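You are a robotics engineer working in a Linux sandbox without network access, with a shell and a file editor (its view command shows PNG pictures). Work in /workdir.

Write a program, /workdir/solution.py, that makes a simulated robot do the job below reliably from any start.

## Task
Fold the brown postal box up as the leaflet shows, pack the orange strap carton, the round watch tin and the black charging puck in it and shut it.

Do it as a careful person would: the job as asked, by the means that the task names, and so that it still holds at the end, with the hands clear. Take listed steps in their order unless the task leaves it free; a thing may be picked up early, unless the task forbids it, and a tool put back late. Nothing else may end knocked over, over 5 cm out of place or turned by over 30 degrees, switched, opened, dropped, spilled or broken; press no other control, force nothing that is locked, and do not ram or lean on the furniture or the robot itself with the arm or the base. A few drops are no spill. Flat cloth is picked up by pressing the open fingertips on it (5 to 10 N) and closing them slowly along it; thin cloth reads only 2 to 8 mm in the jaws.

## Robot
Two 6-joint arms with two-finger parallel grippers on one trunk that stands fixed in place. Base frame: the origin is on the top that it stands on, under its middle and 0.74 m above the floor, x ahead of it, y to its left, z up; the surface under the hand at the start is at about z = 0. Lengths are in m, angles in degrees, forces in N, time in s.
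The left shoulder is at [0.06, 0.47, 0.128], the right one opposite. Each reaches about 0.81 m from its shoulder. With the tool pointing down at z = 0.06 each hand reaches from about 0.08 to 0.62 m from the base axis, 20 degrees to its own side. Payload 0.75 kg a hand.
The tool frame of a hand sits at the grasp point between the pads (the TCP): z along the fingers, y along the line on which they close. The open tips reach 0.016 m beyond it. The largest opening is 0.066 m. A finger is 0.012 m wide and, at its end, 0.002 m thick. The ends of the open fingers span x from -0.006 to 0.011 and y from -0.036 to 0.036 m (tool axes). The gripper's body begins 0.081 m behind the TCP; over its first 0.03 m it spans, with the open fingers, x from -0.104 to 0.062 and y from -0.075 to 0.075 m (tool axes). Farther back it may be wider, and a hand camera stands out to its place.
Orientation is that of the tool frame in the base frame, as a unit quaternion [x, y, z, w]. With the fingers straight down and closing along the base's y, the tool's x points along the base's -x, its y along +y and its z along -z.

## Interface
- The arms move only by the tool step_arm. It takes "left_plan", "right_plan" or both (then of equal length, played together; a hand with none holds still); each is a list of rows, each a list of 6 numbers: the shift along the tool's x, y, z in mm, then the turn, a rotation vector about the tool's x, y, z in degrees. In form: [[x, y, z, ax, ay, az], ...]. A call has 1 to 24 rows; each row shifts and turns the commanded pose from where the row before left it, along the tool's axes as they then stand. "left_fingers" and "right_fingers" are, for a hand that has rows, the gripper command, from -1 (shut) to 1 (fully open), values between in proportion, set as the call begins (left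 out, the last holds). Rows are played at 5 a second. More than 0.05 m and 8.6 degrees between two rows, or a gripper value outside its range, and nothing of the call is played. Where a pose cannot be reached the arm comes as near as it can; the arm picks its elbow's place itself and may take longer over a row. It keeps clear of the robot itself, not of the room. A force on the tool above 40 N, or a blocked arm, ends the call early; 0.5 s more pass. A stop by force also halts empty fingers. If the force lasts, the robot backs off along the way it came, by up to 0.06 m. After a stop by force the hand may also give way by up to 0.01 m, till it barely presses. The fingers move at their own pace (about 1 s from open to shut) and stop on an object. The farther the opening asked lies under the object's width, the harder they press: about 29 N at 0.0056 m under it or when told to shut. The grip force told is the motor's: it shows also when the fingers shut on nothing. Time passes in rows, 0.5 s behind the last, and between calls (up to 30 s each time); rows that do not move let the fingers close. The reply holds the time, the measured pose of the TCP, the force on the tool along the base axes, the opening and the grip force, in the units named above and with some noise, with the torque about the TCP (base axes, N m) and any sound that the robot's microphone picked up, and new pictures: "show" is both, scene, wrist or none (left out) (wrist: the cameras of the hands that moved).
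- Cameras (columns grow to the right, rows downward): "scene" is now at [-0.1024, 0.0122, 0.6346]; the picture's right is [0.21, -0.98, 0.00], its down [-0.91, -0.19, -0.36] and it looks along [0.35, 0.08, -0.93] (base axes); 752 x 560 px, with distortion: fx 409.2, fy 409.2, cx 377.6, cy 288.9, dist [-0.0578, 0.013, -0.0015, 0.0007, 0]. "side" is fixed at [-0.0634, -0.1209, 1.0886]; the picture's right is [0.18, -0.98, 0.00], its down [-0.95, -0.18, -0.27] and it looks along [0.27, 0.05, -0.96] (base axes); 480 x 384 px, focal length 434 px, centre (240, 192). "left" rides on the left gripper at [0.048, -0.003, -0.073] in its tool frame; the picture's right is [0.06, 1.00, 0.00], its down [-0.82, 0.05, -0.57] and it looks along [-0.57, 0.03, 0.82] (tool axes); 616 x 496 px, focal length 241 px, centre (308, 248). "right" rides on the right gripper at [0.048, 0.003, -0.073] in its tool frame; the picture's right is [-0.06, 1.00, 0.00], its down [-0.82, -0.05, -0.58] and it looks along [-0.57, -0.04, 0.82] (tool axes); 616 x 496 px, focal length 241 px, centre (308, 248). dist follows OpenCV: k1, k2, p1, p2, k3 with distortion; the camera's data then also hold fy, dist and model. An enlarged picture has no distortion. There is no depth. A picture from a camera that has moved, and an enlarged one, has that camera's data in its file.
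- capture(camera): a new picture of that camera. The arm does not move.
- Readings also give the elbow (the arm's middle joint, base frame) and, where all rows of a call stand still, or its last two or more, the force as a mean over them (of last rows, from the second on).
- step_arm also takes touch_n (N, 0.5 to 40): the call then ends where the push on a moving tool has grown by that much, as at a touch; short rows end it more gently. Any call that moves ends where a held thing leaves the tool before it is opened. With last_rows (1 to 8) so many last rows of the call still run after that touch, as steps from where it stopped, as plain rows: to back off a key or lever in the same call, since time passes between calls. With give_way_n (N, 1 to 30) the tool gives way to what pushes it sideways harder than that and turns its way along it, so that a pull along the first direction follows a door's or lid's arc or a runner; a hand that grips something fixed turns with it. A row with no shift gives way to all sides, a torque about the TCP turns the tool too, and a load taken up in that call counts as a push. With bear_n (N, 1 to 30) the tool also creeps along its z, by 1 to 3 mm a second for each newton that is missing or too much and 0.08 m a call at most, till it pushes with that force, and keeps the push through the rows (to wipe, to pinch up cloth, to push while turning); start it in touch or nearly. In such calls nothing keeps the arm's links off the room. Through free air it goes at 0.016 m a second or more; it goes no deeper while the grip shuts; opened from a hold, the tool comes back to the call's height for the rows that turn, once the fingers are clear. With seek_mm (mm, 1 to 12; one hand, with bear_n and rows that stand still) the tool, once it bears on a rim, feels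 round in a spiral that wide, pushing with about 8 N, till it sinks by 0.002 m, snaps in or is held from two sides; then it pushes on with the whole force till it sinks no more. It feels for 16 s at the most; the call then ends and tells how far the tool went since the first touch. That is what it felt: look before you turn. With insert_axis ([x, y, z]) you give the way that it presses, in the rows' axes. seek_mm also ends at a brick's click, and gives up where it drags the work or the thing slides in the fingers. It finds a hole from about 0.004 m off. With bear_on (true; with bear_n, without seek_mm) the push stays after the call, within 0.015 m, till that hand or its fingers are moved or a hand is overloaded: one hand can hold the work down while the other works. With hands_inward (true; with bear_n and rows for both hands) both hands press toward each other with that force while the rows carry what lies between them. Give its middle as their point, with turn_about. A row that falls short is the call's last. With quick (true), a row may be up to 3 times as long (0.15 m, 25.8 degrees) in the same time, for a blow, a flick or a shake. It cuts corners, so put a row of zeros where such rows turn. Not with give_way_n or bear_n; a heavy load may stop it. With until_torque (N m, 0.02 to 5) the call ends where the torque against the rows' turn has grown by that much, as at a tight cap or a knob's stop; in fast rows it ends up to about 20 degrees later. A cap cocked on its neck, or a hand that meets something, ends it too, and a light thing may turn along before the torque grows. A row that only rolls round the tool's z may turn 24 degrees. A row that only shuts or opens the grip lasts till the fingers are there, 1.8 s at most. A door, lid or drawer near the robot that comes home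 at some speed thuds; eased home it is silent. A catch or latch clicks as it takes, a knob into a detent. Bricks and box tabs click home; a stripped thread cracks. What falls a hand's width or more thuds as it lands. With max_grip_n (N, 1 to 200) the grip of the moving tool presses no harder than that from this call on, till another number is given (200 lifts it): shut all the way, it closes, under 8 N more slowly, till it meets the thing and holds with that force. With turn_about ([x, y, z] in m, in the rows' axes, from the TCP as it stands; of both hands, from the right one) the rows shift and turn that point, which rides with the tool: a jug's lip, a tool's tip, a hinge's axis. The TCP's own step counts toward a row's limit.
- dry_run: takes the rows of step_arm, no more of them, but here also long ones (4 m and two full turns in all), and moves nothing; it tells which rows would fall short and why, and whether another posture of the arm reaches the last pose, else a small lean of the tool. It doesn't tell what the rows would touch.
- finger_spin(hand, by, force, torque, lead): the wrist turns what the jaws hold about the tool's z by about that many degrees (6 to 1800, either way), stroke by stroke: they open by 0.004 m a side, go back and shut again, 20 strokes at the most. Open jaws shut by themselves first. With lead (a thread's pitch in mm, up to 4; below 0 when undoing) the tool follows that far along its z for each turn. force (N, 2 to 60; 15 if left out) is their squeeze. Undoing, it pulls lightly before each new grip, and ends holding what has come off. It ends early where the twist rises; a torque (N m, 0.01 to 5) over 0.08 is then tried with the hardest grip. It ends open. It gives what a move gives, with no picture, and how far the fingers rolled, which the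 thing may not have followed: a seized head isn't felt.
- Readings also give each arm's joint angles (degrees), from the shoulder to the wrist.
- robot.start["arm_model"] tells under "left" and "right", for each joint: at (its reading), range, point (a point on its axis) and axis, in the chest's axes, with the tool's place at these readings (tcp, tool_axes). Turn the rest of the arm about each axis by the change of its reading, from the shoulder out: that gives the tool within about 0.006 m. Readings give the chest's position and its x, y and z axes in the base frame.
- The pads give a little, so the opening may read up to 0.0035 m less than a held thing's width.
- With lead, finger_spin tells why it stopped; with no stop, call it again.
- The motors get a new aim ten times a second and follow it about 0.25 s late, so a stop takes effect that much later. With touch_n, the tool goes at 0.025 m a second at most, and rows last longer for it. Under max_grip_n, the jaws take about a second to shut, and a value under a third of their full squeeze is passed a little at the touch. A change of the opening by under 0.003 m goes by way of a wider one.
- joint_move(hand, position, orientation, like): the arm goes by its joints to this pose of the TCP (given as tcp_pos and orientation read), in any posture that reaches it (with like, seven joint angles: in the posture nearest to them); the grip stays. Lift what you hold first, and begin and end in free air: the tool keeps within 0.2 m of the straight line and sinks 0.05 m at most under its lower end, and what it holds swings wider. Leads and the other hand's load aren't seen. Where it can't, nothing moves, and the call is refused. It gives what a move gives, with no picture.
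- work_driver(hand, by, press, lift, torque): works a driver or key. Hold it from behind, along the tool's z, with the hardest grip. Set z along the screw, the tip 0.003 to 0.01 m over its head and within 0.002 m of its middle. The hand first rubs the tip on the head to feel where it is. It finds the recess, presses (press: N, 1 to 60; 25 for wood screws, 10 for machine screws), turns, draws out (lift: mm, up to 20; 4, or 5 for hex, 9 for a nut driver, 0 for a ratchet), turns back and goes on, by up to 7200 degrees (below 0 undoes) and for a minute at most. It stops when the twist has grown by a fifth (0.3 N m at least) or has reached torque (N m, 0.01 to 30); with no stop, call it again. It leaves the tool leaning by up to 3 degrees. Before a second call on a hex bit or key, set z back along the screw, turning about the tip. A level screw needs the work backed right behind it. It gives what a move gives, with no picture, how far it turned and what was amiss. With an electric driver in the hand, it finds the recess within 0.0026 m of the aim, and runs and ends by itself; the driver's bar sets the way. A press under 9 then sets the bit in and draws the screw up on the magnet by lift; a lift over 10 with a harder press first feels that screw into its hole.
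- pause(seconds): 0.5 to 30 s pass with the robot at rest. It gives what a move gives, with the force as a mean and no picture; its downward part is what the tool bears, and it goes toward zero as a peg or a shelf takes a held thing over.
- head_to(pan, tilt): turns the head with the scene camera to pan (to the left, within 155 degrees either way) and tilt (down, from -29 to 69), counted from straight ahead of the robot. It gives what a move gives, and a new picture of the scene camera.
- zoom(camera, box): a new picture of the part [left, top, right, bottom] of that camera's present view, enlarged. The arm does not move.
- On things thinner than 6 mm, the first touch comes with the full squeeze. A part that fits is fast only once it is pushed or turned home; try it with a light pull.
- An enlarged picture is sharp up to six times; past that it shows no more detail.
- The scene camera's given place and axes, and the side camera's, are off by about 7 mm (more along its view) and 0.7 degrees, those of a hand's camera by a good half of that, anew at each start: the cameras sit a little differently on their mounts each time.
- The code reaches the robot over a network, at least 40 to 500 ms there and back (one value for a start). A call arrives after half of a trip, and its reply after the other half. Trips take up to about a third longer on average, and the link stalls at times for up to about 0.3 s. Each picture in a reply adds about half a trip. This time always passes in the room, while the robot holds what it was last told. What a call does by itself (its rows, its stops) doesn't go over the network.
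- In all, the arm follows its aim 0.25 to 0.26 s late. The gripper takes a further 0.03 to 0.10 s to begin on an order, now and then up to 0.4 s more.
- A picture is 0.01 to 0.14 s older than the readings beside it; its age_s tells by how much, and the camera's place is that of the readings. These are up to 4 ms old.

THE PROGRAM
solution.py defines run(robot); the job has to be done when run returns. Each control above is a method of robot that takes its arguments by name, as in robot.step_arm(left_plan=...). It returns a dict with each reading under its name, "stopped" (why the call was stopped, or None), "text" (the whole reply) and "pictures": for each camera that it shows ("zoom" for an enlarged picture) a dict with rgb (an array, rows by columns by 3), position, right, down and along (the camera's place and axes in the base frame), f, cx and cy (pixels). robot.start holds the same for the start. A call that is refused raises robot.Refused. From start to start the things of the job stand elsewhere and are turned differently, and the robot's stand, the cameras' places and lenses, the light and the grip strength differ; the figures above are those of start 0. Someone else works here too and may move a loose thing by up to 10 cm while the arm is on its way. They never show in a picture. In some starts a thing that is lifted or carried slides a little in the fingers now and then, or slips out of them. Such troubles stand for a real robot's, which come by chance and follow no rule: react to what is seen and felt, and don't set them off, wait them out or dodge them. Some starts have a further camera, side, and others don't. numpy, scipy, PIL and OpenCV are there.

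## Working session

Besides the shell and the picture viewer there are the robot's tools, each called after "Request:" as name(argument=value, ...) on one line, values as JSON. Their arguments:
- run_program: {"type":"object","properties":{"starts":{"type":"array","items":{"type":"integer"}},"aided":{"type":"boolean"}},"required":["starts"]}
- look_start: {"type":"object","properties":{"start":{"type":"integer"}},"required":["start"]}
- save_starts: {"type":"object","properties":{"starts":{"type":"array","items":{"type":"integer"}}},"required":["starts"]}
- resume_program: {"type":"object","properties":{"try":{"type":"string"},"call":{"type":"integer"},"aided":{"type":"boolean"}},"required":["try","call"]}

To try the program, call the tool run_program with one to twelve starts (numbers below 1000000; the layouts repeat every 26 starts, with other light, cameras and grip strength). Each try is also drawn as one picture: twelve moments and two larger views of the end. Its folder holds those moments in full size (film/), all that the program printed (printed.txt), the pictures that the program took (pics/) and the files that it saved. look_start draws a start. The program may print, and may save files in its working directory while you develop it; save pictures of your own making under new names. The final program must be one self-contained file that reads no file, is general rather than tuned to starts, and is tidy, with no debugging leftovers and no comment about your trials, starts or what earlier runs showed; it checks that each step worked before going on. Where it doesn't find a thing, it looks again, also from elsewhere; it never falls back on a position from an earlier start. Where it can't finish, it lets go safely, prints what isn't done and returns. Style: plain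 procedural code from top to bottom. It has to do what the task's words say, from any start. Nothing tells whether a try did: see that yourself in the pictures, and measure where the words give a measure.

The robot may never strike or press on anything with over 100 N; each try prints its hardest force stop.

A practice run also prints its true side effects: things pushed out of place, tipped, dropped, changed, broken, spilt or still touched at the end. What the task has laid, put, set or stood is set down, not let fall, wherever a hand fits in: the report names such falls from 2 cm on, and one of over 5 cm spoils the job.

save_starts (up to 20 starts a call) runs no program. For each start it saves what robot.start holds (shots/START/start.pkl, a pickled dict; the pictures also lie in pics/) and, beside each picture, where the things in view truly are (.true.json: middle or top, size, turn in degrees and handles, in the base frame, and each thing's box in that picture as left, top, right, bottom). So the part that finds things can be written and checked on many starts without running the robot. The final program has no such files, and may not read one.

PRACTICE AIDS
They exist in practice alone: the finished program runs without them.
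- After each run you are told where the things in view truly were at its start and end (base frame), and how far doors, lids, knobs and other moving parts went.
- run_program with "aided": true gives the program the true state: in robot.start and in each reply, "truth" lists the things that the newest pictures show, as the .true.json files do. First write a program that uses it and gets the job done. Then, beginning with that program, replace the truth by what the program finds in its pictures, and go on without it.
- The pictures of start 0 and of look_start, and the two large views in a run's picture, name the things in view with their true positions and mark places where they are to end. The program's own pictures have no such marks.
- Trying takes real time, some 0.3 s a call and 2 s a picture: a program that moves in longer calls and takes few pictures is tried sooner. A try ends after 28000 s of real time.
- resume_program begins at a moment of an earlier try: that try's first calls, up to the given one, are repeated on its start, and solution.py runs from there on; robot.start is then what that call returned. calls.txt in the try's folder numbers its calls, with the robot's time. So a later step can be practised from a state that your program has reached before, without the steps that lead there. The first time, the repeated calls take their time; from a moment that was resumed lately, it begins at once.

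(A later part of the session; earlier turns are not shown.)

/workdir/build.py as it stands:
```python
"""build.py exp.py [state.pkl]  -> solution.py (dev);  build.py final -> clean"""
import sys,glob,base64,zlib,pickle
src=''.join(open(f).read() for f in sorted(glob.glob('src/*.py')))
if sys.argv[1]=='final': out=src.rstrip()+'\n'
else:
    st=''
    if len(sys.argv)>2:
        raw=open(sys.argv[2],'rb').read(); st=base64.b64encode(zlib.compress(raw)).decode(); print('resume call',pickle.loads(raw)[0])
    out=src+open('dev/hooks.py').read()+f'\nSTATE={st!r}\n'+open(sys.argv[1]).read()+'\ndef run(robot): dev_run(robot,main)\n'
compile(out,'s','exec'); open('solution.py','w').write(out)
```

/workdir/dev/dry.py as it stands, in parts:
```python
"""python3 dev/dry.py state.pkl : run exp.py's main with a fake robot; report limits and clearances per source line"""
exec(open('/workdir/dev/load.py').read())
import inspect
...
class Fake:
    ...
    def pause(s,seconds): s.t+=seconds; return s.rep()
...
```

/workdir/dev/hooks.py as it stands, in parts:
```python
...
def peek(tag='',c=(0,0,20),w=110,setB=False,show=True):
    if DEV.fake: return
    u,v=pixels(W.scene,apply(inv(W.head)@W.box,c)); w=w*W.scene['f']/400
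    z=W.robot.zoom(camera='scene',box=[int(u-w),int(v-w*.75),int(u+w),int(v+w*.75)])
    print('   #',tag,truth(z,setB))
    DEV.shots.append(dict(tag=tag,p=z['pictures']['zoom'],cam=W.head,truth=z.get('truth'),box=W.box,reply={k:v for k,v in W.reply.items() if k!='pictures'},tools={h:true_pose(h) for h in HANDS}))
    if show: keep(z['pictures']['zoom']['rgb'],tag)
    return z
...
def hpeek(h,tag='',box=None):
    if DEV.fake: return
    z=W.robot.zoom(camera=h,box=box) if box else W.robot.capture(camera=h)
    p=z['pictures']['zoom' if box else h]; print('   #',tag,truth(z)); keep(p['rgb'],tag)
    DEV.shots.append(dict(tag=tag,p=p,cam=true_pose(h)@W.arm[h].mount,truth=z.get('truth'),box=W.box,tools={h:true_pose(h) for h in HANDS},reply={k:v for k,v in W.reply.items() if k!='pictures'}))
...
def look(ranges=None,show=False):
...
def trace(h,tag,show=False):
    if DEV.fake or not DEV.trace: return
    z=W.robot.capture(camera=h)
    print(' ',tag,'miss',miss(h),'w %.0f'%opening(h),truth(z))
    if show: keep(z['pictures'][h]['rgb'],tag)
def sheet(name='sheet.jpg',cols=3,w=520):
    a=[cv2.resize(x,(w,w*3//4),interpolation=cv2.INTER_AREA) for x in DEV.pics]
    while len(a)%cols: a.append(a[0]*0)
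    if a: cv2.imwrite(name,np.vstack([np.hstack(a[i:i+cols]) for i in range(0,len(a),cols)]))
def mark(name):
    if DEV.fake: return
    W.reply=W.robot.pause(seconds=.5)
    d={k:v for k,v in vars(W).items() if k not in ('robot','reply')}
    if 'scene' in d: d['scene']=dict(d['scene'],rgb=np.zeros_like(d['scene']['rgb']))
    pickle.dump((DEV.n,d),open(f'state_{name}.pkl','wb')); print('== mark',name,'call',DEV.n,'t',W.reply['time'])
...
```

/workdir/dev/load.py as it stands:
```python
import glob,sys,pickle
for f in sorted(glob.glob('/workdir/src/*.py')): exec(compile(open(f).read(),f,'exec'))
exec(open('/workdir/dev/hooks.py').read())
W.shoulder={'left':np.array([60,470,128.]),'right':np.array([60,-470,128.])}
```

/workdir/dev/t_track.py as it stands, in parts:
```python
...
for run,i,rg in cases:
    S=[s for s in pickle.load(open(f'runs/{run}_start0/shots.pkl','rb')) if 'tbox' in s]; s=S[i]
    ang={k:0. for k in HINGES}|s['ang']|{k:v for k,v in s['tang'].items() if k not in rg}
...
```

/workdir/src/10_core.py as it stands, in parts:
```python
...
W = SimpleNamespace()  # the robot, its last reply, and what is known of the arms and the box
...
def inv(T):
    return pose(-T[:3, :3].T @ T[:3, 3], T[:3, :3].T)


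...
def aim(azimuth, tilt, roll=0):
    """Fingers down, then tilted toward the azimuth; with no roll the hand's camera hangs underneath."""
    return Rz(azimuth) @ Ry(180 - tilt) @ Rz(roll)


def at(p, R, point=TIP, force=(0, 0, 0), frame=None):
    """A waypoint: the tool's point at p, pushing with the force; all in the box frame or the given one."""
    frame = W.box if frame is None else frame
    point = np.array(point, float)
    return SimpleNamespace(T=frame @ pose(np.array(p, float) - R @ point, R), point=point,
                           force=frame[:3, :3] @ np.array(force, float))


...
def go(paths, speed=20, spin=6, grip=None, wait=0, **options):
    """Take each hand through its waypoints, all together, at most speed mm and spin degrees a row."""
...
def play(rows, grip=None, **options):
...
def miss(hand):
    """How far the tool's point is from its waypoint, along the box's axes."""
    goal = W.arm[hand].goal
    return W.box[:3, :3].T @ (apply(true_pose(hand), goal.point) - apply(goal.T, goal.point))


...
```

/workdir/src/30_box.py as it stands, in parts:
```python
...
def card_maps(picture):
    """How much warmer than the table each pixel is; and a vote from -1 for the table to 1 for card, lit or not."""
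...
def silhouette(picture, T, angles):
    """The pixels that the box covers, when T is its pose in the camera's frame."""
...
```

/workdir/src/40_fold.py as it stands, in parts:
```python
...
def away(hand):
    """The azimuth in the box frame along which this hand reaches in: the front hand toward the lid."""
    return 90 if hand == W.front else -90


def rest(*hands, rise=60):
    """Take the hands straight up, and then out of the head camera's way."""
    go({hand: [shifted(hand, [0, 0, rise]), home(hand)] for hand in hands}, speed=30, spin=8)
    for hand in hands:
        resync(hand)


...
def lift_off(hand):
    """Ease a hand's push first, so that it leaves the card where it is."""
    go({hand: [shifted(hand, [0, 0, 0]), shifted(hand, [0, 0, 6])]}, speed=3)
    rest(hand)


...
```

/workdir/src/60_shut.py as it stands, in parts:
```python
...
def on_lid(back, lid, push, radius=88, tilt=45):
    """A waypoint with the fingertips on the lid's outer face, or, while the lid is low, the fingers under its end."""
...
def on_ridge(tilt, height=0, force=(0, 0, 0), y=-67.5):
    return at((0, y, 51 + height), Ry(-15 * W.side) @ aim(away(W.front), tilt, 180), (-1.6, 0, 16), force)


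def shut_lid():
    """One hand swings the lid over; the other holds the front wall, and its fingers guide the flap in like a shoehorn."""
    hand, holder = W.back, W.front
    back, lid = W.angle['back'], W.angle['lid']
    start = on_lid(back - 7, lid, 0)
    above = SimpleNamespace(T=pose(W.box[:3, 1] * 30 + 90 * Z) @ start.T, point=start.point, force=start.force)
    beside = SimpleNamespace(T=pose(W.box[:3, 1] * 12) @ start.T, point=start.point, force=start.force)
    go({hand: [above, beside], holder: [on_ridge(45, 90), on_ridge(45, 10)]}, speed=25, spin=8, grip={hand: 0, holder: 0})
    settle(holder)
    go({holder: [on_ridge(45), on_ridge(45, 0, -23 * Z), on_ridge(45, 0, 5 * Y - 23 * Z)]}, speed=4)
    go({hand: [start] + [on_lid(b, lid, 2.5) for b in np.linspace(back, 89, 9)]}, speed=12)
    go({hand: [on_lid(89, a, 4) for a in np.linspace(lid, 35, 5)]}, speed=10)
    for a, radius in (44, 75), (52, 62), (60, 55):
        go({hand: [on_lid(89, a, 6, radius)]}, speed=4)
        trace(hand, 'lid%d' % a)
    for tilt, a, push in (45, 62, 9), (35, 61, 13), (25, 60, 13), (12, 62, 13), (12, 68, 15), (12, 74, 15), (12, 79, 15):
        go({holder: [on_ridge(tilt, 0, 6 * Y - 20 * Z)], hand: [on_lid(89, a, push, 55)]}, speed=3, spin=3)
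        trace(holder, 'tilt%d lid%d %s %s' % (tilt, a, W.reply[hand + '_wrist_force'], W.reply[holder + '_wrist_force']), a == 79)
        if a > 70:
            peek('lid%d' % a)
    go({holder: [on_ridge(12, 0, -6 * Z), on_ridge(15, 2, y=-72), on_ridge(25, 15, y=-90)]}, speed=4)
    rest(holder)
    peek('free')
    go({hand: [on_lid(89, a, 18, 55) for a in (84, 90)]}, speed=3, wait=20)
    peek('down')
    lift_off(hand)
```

View /workdir/runs/049_start0/sheet.jpg

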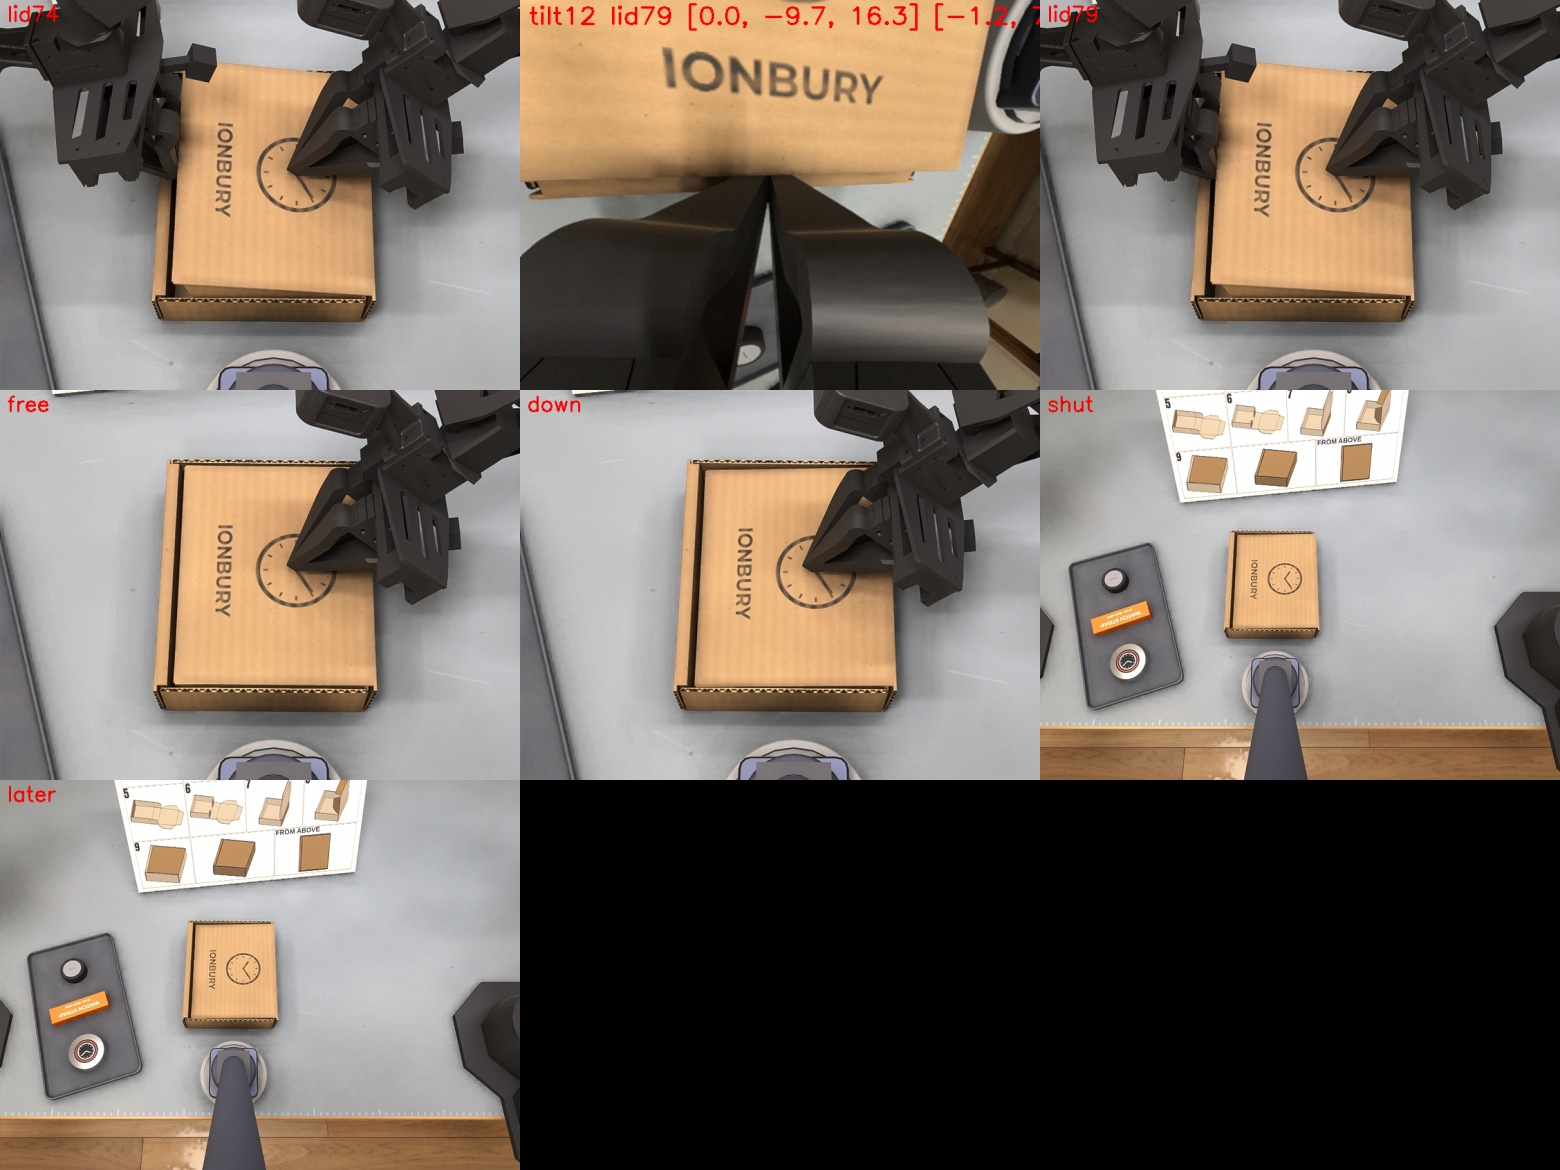

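```bash
cd /workdir; python3 - <<'E'
s=open('src/60_shut.py').read()
a=s.index("    for tilt, a, push in (45, 62, 9)")
s=s[:a]+'''    for tilt, a, push in (45, 62, 9), (35, 61, 13), (25, 60, 13), (12, 62, 13), (12, 68, 15), (12, 74, 15):
        go({holder: [on_ridge(tilt, 0, 6 * Y - 20 * Z)], hand: [on_lid(89, a, push, 55)]}, speed=3, spin=3)
        trace(hand, 'tilt%d lid%d %s %s' % (tilt, a, W.reply[hand + '_wrist_force'], W.reply[holder + '_wrist_force']))
    go({hand: [on_lid(89, 79, 9, 55)]}, speed=3)
    trace(hand, 'eased')
    go({holder: [on_ridge(12, 0, -6 * Z), on_ridge(15, 2, y=-72), on_ridge(25, 15, y=-90)]}, speed=4)
    rest(holder)
    trace(hand, 'free')
    for push in np.arange(5, 26, 1.5):
        go({hand: [on_lid(89, 91, push, 55)]}, speed=3)
        trace(hand, 'push %.1f' % push)
        if miss(hand)[2] < .3:
            break
    play({hand: [[0.] * 6] * 40})
    peek('down')
    lift_off(hand)
    W.angle.update(back=88, lid=92, flap=88)
'''
open('src/60_shut.py','w').write(s)
E
cat > exp.py <<'E'
def main(robot):
    shut_lid(); look({'lid':(50,95)},True); W.robot.pause(seconds=30); look({'lid':(50,95)},True); mark('shut')
    h=W.back
    for y,z,t in (150,110,35),(170,90,40):
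        go({h:[at((0,y,z),aim(away(h),t))]},speed=30,grip={h:66},wait=1); hpeek(h,'back')
E
python3 build.py exp.py runs/050_start0/state_packed.pkl
```

```text
resume call 701
```

Request:
resume_program(try="050_start0", call=701, aided=true)

```text
start 0: the program ran to its end; ended at 1119 s after 58 calls; force stops 0; side effects: none; picture: runs/051_start0/film.png
truly, at the start (base frame, m): brown postal box middle [0.195, -0.045, 0.002], turned 164.0 degrees; orange strap carton middle [0.11, 0.253, 0.013], turned 111.0 degrees; brown postal box inside top [0.195, -0.047, 0.003], turned 164.0 degrees; round watch tin middle [0.038, 0.229, 0.014], turned 108.0 degrees; black charging puck middle [0.179, 0.275, 0.013], turned 108.0 degrees; brown postal box left lid wing middle [0.239, -0.254, 0.002], turned to 0.0 degrees (shut 90.0, open 0.0); goods tray middle [0.11, 0.253, 0.006], turned 108.0 degrees; brown postal box lid flap middle [0.12, -0.307, 0.002], turned to 0.0 degrees (shut 90.0, open 0.0); brown postal box left back ear middle [0.275, -0.167, 0.002], turned to 0.0 degrees (shut 90.0, open 0.0); brown postal box inner wall middle [0.236, 0.099, 0.002], turned to 0.0 degrees (shut 90.0, open 0.0); brown postal box lid middle [0.144, -0.224, 0.002], turned to 0.0 degrees (shut 90.0, open 0.0); brown postal box wall top middle [0.229, 0.073, 0.002], turned to -0.0 degrees (shut 90.0, open 0.0); brown postal box front wall middle [0.221, 0.047, 0.002], turned to -0.0 degrees (shut 90.0, open 0.0); brown postal box left front ear middle [0.328, 0.018, 0.002], turned to -0.0 degrees (shut 90.0, open 0.0); brown postal box right front ear middle [0.116, 0.079, 0.002], turned to -0.0 degrees (shut 90.0, open 0.0); postal box leaflet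 middle [0.464, -0.016, 0.133], turned -83.0 degrees
truly, at the end (base frame, m): brown postal box middle [0.168, 0.007, 0.002], turned 180.0 degrees; orange strap carton middle [0.162, 0.007, 0.012], turned 89.0 degrees; brown postal box inside top [0.168, 0.006, 0.003], turned 180.0 degrees; round watch tin middle [0.211, -0.006, 0.013], turned 163.0 degrees; black charging puck middle [0.12, -0.006, 0.012], turned 163.0 degrees; brown postal box back wall middle [0.167, -0.065, 0.026], turned to 88.8 degrees (shut 90.0, open 0.0); brown postal box left back ear middle [0.227, -0.061, 0.026], turned to 89.5 degrees (shut 90.0, open 0.0); brown postal box right back ear middle [0.108, -0.061, 0.026], turned to 89.5 degrees (shut 90.0, open 0.0); brown postal box lid middle [0.168, 0.001, 0.046], turned to 94.1 degrees (shut 90.0, open 0.0); brown postal box left lid wing middle [0.25, 0.003, 0.028], turned to 87.8 degrees (shut 90.0, open 0.0); brown postal box right lid wing middle [0.085, 0.004, 0.028], turned to 87.8 degrees (shut 90.0, open 0.0); brown postal box left side middle [0.254, 0.007, 0.026], turned to 89.6 degrees (shut 90.0, open 0.0); brown postal box right side middle [0.081, 0.008, 0.026], turned to 89.8 degrees (shut 90.0, open 0.0); brown postal box lid flap middle [0.168, 0.068, 0.023], turned to 85.8 degrees (shut 90.0, open 0.0); brown postal box wall top middle [0.168, 0.076, 0.049], turned to 92.6 degrees (shut 90.0, open 0.0); brown postal box inner wall middle [0.168, 0.072, 0.026], turned to 86.6 degrees (shut 90.0, open 0.0)
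truly, parts that move: brown postal box left lid wing turns from 90 (shut) to 0 (open) degrees: 0 at the start, 0 to 87.8 on the way, 87.8 at the end; brown postal box lid flap turns from 90 (shut) to 0 (open) degrees: 0 at the start, 0 to 109 on the way, 85.8 at the end; brown postal box left back ear turns from 90 (shut) to 0 (open) degrees: 0 at the start, 0 to 90.1 on the way, 89.5 at the end; brown postal box inner wall turns from 90 (shut) to 0 (open) degrees: 0 at the start, 0 to 90.5 on the way, 86.6 at the end; brown postal box lid turns from 90 (shut) to 0 (open) degrees: 0 at the start, 0 to 94.1 on the way, 94.1 at the end; brown postal box wall top turns from 90 (shut) to 0 (open) degrees: -0 at the start, -0 to 92.6 on the way, 92.6 at the end; brown postal box front wall turns from 90 (shut) to 0 (open) degrees: -0 at the start, -0 to 90.4 on the way, 89.4 at the end; brown postal box left front ear turns from 90 (shut) to 0 (open) degrees: -0 at the start, -0 to 89.6 on the way, 89.6 at the end
  lid44 miss [ 0.4 -1.2  1.3] w 0 dbox -0,-2,0 L=90 Lb=90 Rb=90 F=89 T=92 I=87 B=90 lid=41 flap=68 Lw=88 Rw=88
  lid52 miss [ 1.8  0.3 -0.4] w 0 dbox -0,-2,0 L=90 Lb=90 Rb=90 F=89 T=92 I=87 B=90 lid=49 flap=68 Lw=88 Rw=88
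  lid60 miss [ 1.9 -0.4  0.1] w 0 dbox -0,-2,0 L=90 Lb=90 Rb=90 F=89 T=92 I=87 B=90 lid=57 flap=68 Lw=88 Rw=88
  tilt45 lid62 [0.7, -1.3, 6.4] [-2.3, 2.8, 14.5] miss [ 2.   0.4 -1.7] w 0 dbox -0,-2,0 L=90 Lb=90 Rb=90 F=89 T=92 I=87 B=90 lid=61 flap=68 Lw=88 Rw=88
  tilt35 lid61 [-0.6, -2.9, 5.5] [-2.0, 5.2, 15.7] miss [ 1.6  0.6 -1.3] w 0 dbox -0,-2,0 L=90 Lb=90 Rb=90 F=89 T=92 I=87 B=90 lid=59 flap=76 Lw=88 Rw=88
  tilt25 lid60 [1.1, -2.3, 9.7] [-2.7, 8.2, 15.6] miss [ 1.8  1.  -0.7] w 0 dbox -0,-2,0 L=90 Lb=90 Rb=90 F=89 T=92 I=87 B=90 lid=57 flap=86 Lw=88 Rw=88
  tilt12 lid62 [0.3, -2.0, 9.2] [-2.9, 7.4, 18.1] miss [ 1.6  1.  -0.9] w 0 dbox -0,-2,0 L=90 Lb=90 Rb=90 F=90 T=92 I=87 B=90 lid=59 flap=104 Lw=88 Rw=88
  tilt12 lid68 [1.3, -0.4, 5.8] [-1.5, 5.4, 15.9] miss [ 1.6  2.1 -4.5] w 0 dbox -0,-2,0 L=90 Lb=90 Rb=90 F=90 T=92 I=87 B=90 lid=70 flap=109 Lw=88 Rw=88
  tilt12 lid74 [0.7, -6.8, 13.6] [-1.8, 6.5, 18.4] miss [ 1.6  3.9 -3.4] w 0 dbox -0,-2,0 L=90 Lb=90 Rb=90 F=89 T=93 I=86 B=89 lid=76 flap=107 Lw=88 Rw=88
  eased miss [1.6 4.2 0.7] w 0 dbox -0,-2,0 L=90 Lb=90 Rb=90 F=89 T=93 I=86 B=90 lid=75 flap=107 Lw=88 Rw=88
  free miss [ 1.5  3.6 -6.1] w 0 dbox -0,-2,0 L=90 R=90 Lb=90 Rb=90 T=93 I=86 B=89 lid=85 flap=93 Lw=88 Rw=88
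  push 5.0 miss [ 0.9  3.1 -2.3] w 0 dbox -0,-2,0 L=90 R=90 Lb=90 Rb=90 T=93 I=86 B=89 lid=94 flap=86 Lw=88 Rw=88
   # down dbox -0,-2,0 L=90 R=90 Lb=90 Rb=90 T=93 I=87 B=89 lid=94 flap=86 Lw=88 Rw=88
LOOK t1080 162,8,180 mv -0,-1,0 sh 0.51 lid=94 | err 0,1,-0.4 | true Lb=90 Rb=90 T=93 I=87 lid=94 
LOOK t1080 162,8,180 mv -0,0,0 sh 0.55 lid=94 | err 0,1,-0.4 | true Lb=90 Rb=90 T=93 I=87 lid=94 
== mark shut call 755 t 1114.3
   # back dbox -0,-1,0 L=90 R=90 Lb=90 Rb=90 T=93 I=87 B=89 lid=94 flap=86 Lw=88 Rw=88
   # back dbox -0,-1,0 L=90 R=90 Lb=90 Rb=90 T=93 I=87 B=89 lid=94 flap=86 Lw=88 Rw=88
```

```bash
cd /workdir; cat > dev/ov.py <<'E'
"""ov.py run_dir i j k ... : overlays of the look shots (green: agreeing rim points, red: others)"""
exec(open('/workdir/dev/load.py').read())
def overlay(s):
    p,cam=s['p'],s['cam']; box,ang,share=s['fit']; im=p['rgb'][:,:,::-1].copy()
    m=silhouette(p,inv(cam)@box,ang); cs,_=cv2.findContours(m,cv2.RETR_LIST,cv2.CHAIN_APPROX_NONE)
    for c in cs:
        for x,y in c[::3,0]: im[y,x]=(255,0,0)
    v=card_maps(p)[1]; cv2.putText(im,'%s %.2f'%(s['tag'],share),(10,30),0,1,(0,0,255),2)
    return np.hstack([im,cv2.cvtColor(((v+1)*127).astype(np.uint8),cv2.COLOR_GRAY2BGR)])
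if __name__=='__main__':
    S=[s for s in pickle.load(open(sys.argv[1]+'/shots.pkl','rb')) if 'fit' in s]
    ims=[overlay(s) for s in S if s['tag'] in sys.argv[2:]] or [overlay(S[int(i)]) for i in sys.argv[2:]]
    w=max(i.shape[1] for i in ims); cv2.imwrite('/workdir/v/ov.jpg',np.vstack([np.pad(i,((0,0),(0,w-i.shape[1]),(0,0))) for i in ims]))
E
python3 dev/ov.py runs/051_start0 0; python3 -c "
import cv2
a=cv2.imread('v/ov.jpg');b=cv2.imread('runs/051_start0/sheet.jpg');print(a.shape,b.shape)
b=b[390:,:1040]; import numpy as np
b=cv2.resize(b,(a.shape[1],b.shape[0]*a.shape[1]//b.shape[1])); cv2.imwrite('v/ov.jpg',np.vstack([a,b]))"
```

```text
(561, 1504, 3) (780, 1560, 3)
```

View /workdir/v/ov.jpg

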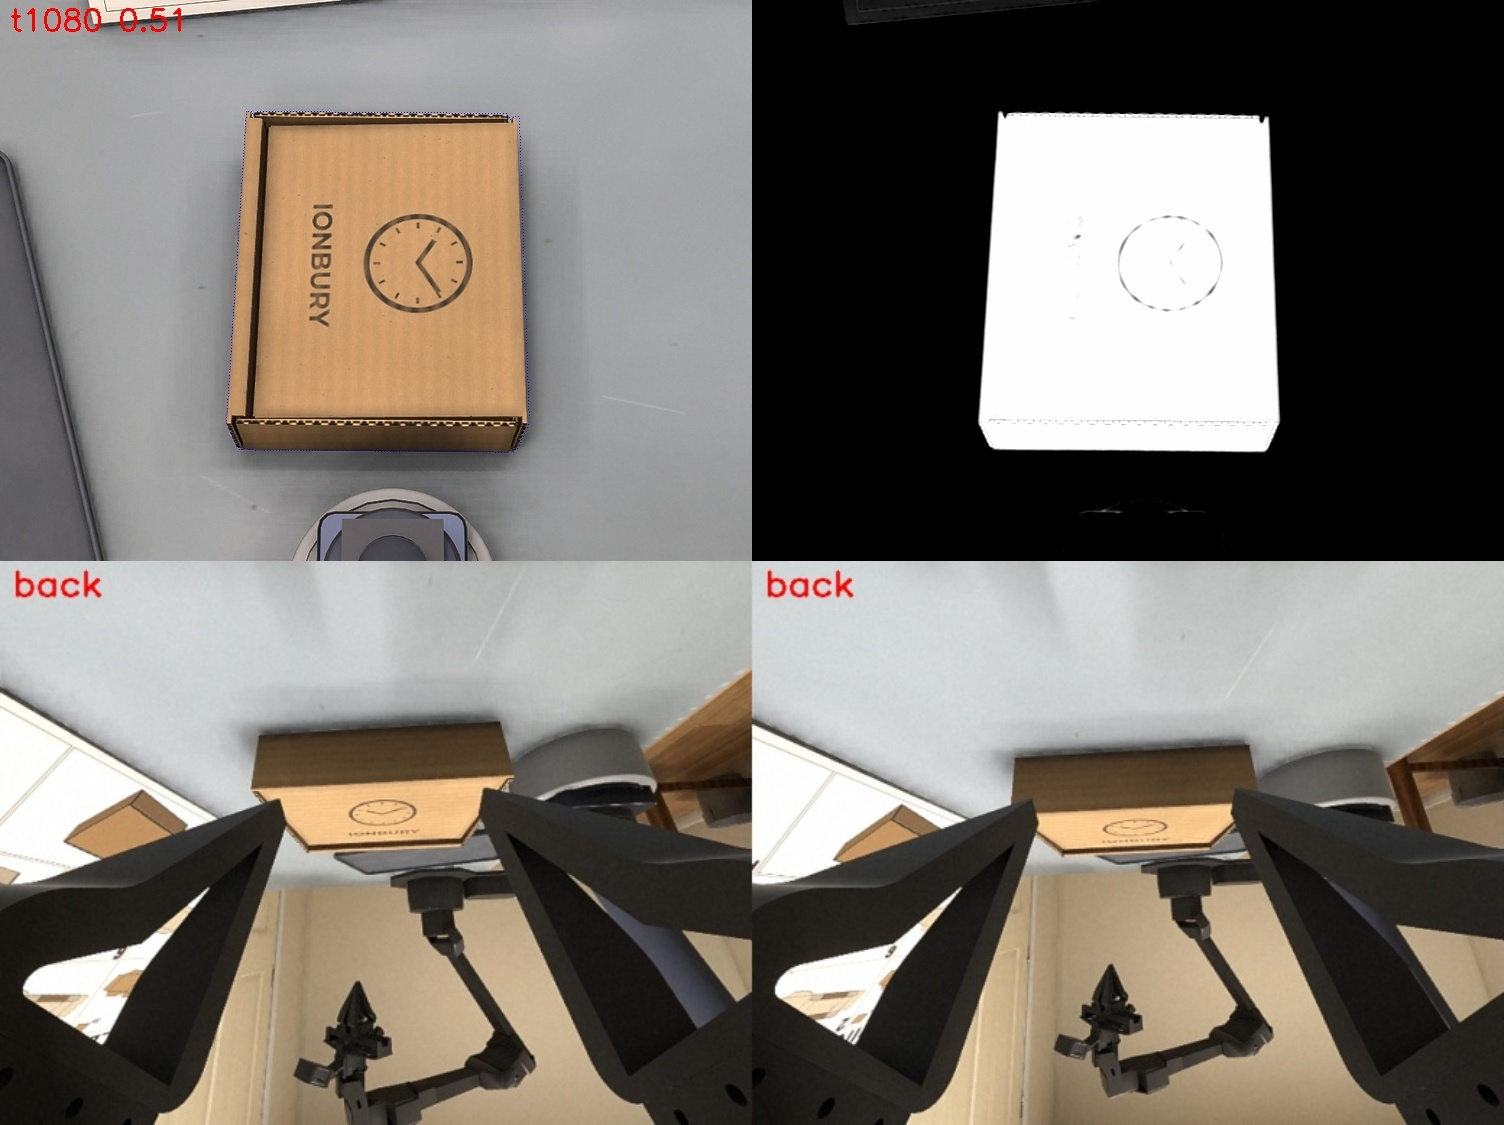

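```bash
cd /workdir; ls runs/031_start0; for r in 030 031 033 039 040 041 042 043 044 047; do echo "=== $r"; f=$(ls runs/${r}_start0/*.py 2>/dev/null | head -1); [ -n "$f" ] && sed -n '/^STATE=/,$p' $f | tail -n +2 | grep -v '^def run' | cut -c1-210 | head -24; done
```

```text
calls.txt
film
film.png
log.pkl
pics
printed.txt
sheet.jpg
shots.pkl
solution.py
state_sideL.pkl
state_sideR.pkl
=== 030
def raise_it(h,name,k,along=0,enough=22,**kw):
    for dip in (4.5,5.3,4,4.5):
        if bend(name)>enough: break
        pry_up(h,name,along,dip,**kw); dry(**{k:24}); look('pry',False)
def main(robot):
    look('start',False)
    h=W.back
    for s,x,sw,k in ((-1,135,0,'L'),(1,188,-3,'R')):
        slide_box(x,-82,sw,-145)
        raise_it(h,('side',s),k,-30*(s>0))
        DEV.trace=False
        crease(h,('side',s),138,-35*(s>0)); dry(**{k:82}); look('crease')
        DEV.trace=True
    mark('sides')
    hold(W.back,(0,40))
    for s in (-1,1): push_ear(W.front,('front ear',s),140)
    rest(*HANDS); dry(Lf=84,Rf=84); look('ears')
    mark('ears')
    raise_it(h,'inner','I',0,17,most=42,inside=4.5)
    mark('inner')
    roll_front(); rest(*HANDS); look('rolled')
    mark('front')

=== 031
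def raise_it(h,name,k,along=0,enough=22,**kw):
    for dip in (4.5,5.3,4,4.5):
        if bend(name)>enough: break
        pry_up(h,name,along,dip,**kw); dry(**{k:24}); look('pry',False)
def main(robot):
    look('start',False)
    h=W.back
    for s,x,sw,k in ((-1,135,0,'L'),(1,188,-3,'R')):
        slide_box(x,-82,sw,-145)
        DEV.trace=False
        raise_it(h,('side',s),k,-30*(s>0))
        crease(h,('side',s),138,-35*(s>0)); dry(**{k:82}); look('crease')
        DEV.trace=True; mark('side'+k)
    hold(W.back,(0,40))
    for s in (-1,1): push_ear(W.front,('front ear',s),140)
    rest(*HANDS); dry(Lf=84,Rf=84); look('ears')
    mark('ears')
    raise_it(h,'inner','I',0,17,most=42,inside=4.5)
    mark('inner')
    roll_front(); rest(*HANDS); look('rolled')
    mark('front')

=== 033
def raise_it(h,name,k,along=0,enough=22,**kw):
    for dip in (4.5,5.3,4,4.5):
        if bend(name)>enough: break
        pry_up(h,name,along,dip,**kw); dry(**{k:30}); look('pry',False)
def main(robot):
    h=W.back
    hold(W.back,(0,130),25)
    for s in (-1,1): twist_ear(W.front,('front ear',s),148)
    rest(*HANDS); dry(Lf=84,Rf=84); look('ears')
    mark('ears')
    DEV.trace=False
    raise_it(h,'inner','I',0,27,most=42,inside=4.5)
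    DEV.trace=True
    mark('inner')
    roll_front(); rest(*HANDS); look('rolled')
    mark('front')

=== 039
def main(robot):
    raise_front(); curl_top(); mark('curled'); roll_in(); rest(*HANDS); look('rolled')
    mark('front')

=== 040
def main(robot):
    raise_front(); dry(F=46); look('up'); mark('up'); curl_top(); dry(F=5,T=60,I=20); look('curled'); mark('curled'); roll_in(); look('rolled')
    mark('front')

=== 041
def main(robot):
    W.angle['front']=43
    curl_top(); look('curled'); mark('curled'); roll_in(); look('rolled')
    mark('front')

=== 042
def main(robot):
    roll_in(); look('rolled')
    mark('front')

=== 043
def raise_it(h,name,k,along=0,enough=20,**kw):
    for dip in (2.9,4.5,5.3):
        if bend(name)>enough: break
        pry_up(h,name,along,dip,**kw); W.angle[name]=25; dry(**{k:25}); look('pry '+k,False)
def main(robot):
    W.angle.update(front=90,top=77,inner=102)
    hold(W.front,(0,-70,52),3,66,30); go({W.front:[W.arm[W.front].goal]},wait=8); trace(W.front,'seat',True); lift_off(W.front); look('seated')
    hold(W.front,(0,-67.5,52),42)
    for s in (-1,1):
        twist_ear(W.back,('back ear',s),148); W.angle['back ear',s]=86; trace(W.front,'holder',s<0)
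    rest(W.back); lift_off(W.front); look('ears'); mark('ears')

=== 044
def raise_it(h,name,k,along=0,enough=20,**kw):
    for dip in (2.9,4.5,5.3):
        if bend(name)>enough: break
        pry_up(h,name,along,dip,**kw); W.angle[name]=25; dry(**{k:25}); look('pry '+k,False)
def main(robot):
    W.angle.update(front=90,top=90,inner=90)
    slide_box(158,12,0,-20)
    mark('slid')
    raise_it(W.back,'flap','flap')
    mark('flap')
    raise_back(); rest(W.back); lift_off(W.front); look('back'); mark('back')
    hold(W.front,(-30*W.side,4,THICK),23)
    for s in (-1,1): twist_wing(s,140)
    twist_flap(120)
    rest(W.back); lift_off(W.front); look('wings'); mark('wings')

=== 047
def main(robot):
    hold(W.front,(-30*W.side,4,THICK),23)
    for s in (-1,1): twist_wing(s,153)
    twist_flap(120)
    rest(W.back); lift_off(W.front); look('wings',False); mark('wings')
    shut_lid(); look('shut'); W.robot.pause(seconds=20); look('later'); mark('shut')
```

```bash
cd /workdir; for r in 031 033 040 041 042 043; do echo "=== $r"; grep -E 'LOOK|lean a|SOUND|astride a|over a' runs/${r}_start0/printed.txt | cut -c1-150 | head -24; done
```

```text
=== 031
LOOK start 80.8 box 166,-76,180 moved 0,0,-0  
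LOOK  99.6 box 141,-79,181 moved -6,-3,1  
LOOK  115.6 box 137,-80,180 moved -2,-2,0  
LOOK pry 150.7 box 131,-77,177 moved 6,-3,-3 L=26 
LOOK crease 177.3 box 135,-71,177 moved -4,-6,-0 L=81 
LOOK  197.7 box 184,-82,177 moved 4,0,0 L=80 
LOOK pry 234.6 box 188,-79,179 moved -4,-3,2 L=80 R=27 
LOOK crease 261.6 box 188,-79,178 moved 0,0,-1 L=80 R=80 
=== 033
LOOK ears 328.6 box 183,-86,178 moved 5,7,-0 L=80 R=80 
LOOK pry 369.0 box 184,-93,178 moved -1,7,-0 L=80 R=80 I=21 
LOOK pry 404.5 box 183,-96,178 moved 1,3,-0 L=80 R=80 I=37 
LOOK rolled 462.3 box 185,-106,177 moved -2,10,-1 L=81 R=81 Lf=85 
=== 040
LOOK up 446.7 box 183,-95,178 moved 0,-1,-0 L=80 R=80 I=38 
LOOK curled 482.9 box 185,-197,179 moved -5,102,1 L=80 R=80 Lf=85 
LOOK rolled 544.6 box 183,-259,175 moved 1,62,-4 L=76 R=77 Lf=82 I=53 
=== 041
LOOK curled 482.3 box 183,-102,178 moved -0,7,-0 L=80 R=80 Lf=86 
LOOK rolled 540.2 box 181,-173,177 moved -0,71,-1 L=81 R=80 Lf=84 
=== 042
LOOK rolled 540.3 box 182,-102,178 moved 1,0,-0 L=89 R=89 T=77 
=== 043
   SOUND ['heard: click, click']
LOOK seated 563.6 box 182,-102,178 moved 0,0,-0 L=89 R=89 T=88 
LOOK ears 635.6 box 181,-101,178 moved 1,-1,-0 L=90 R=90 Lb=86 Rb=86 T=89 
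```

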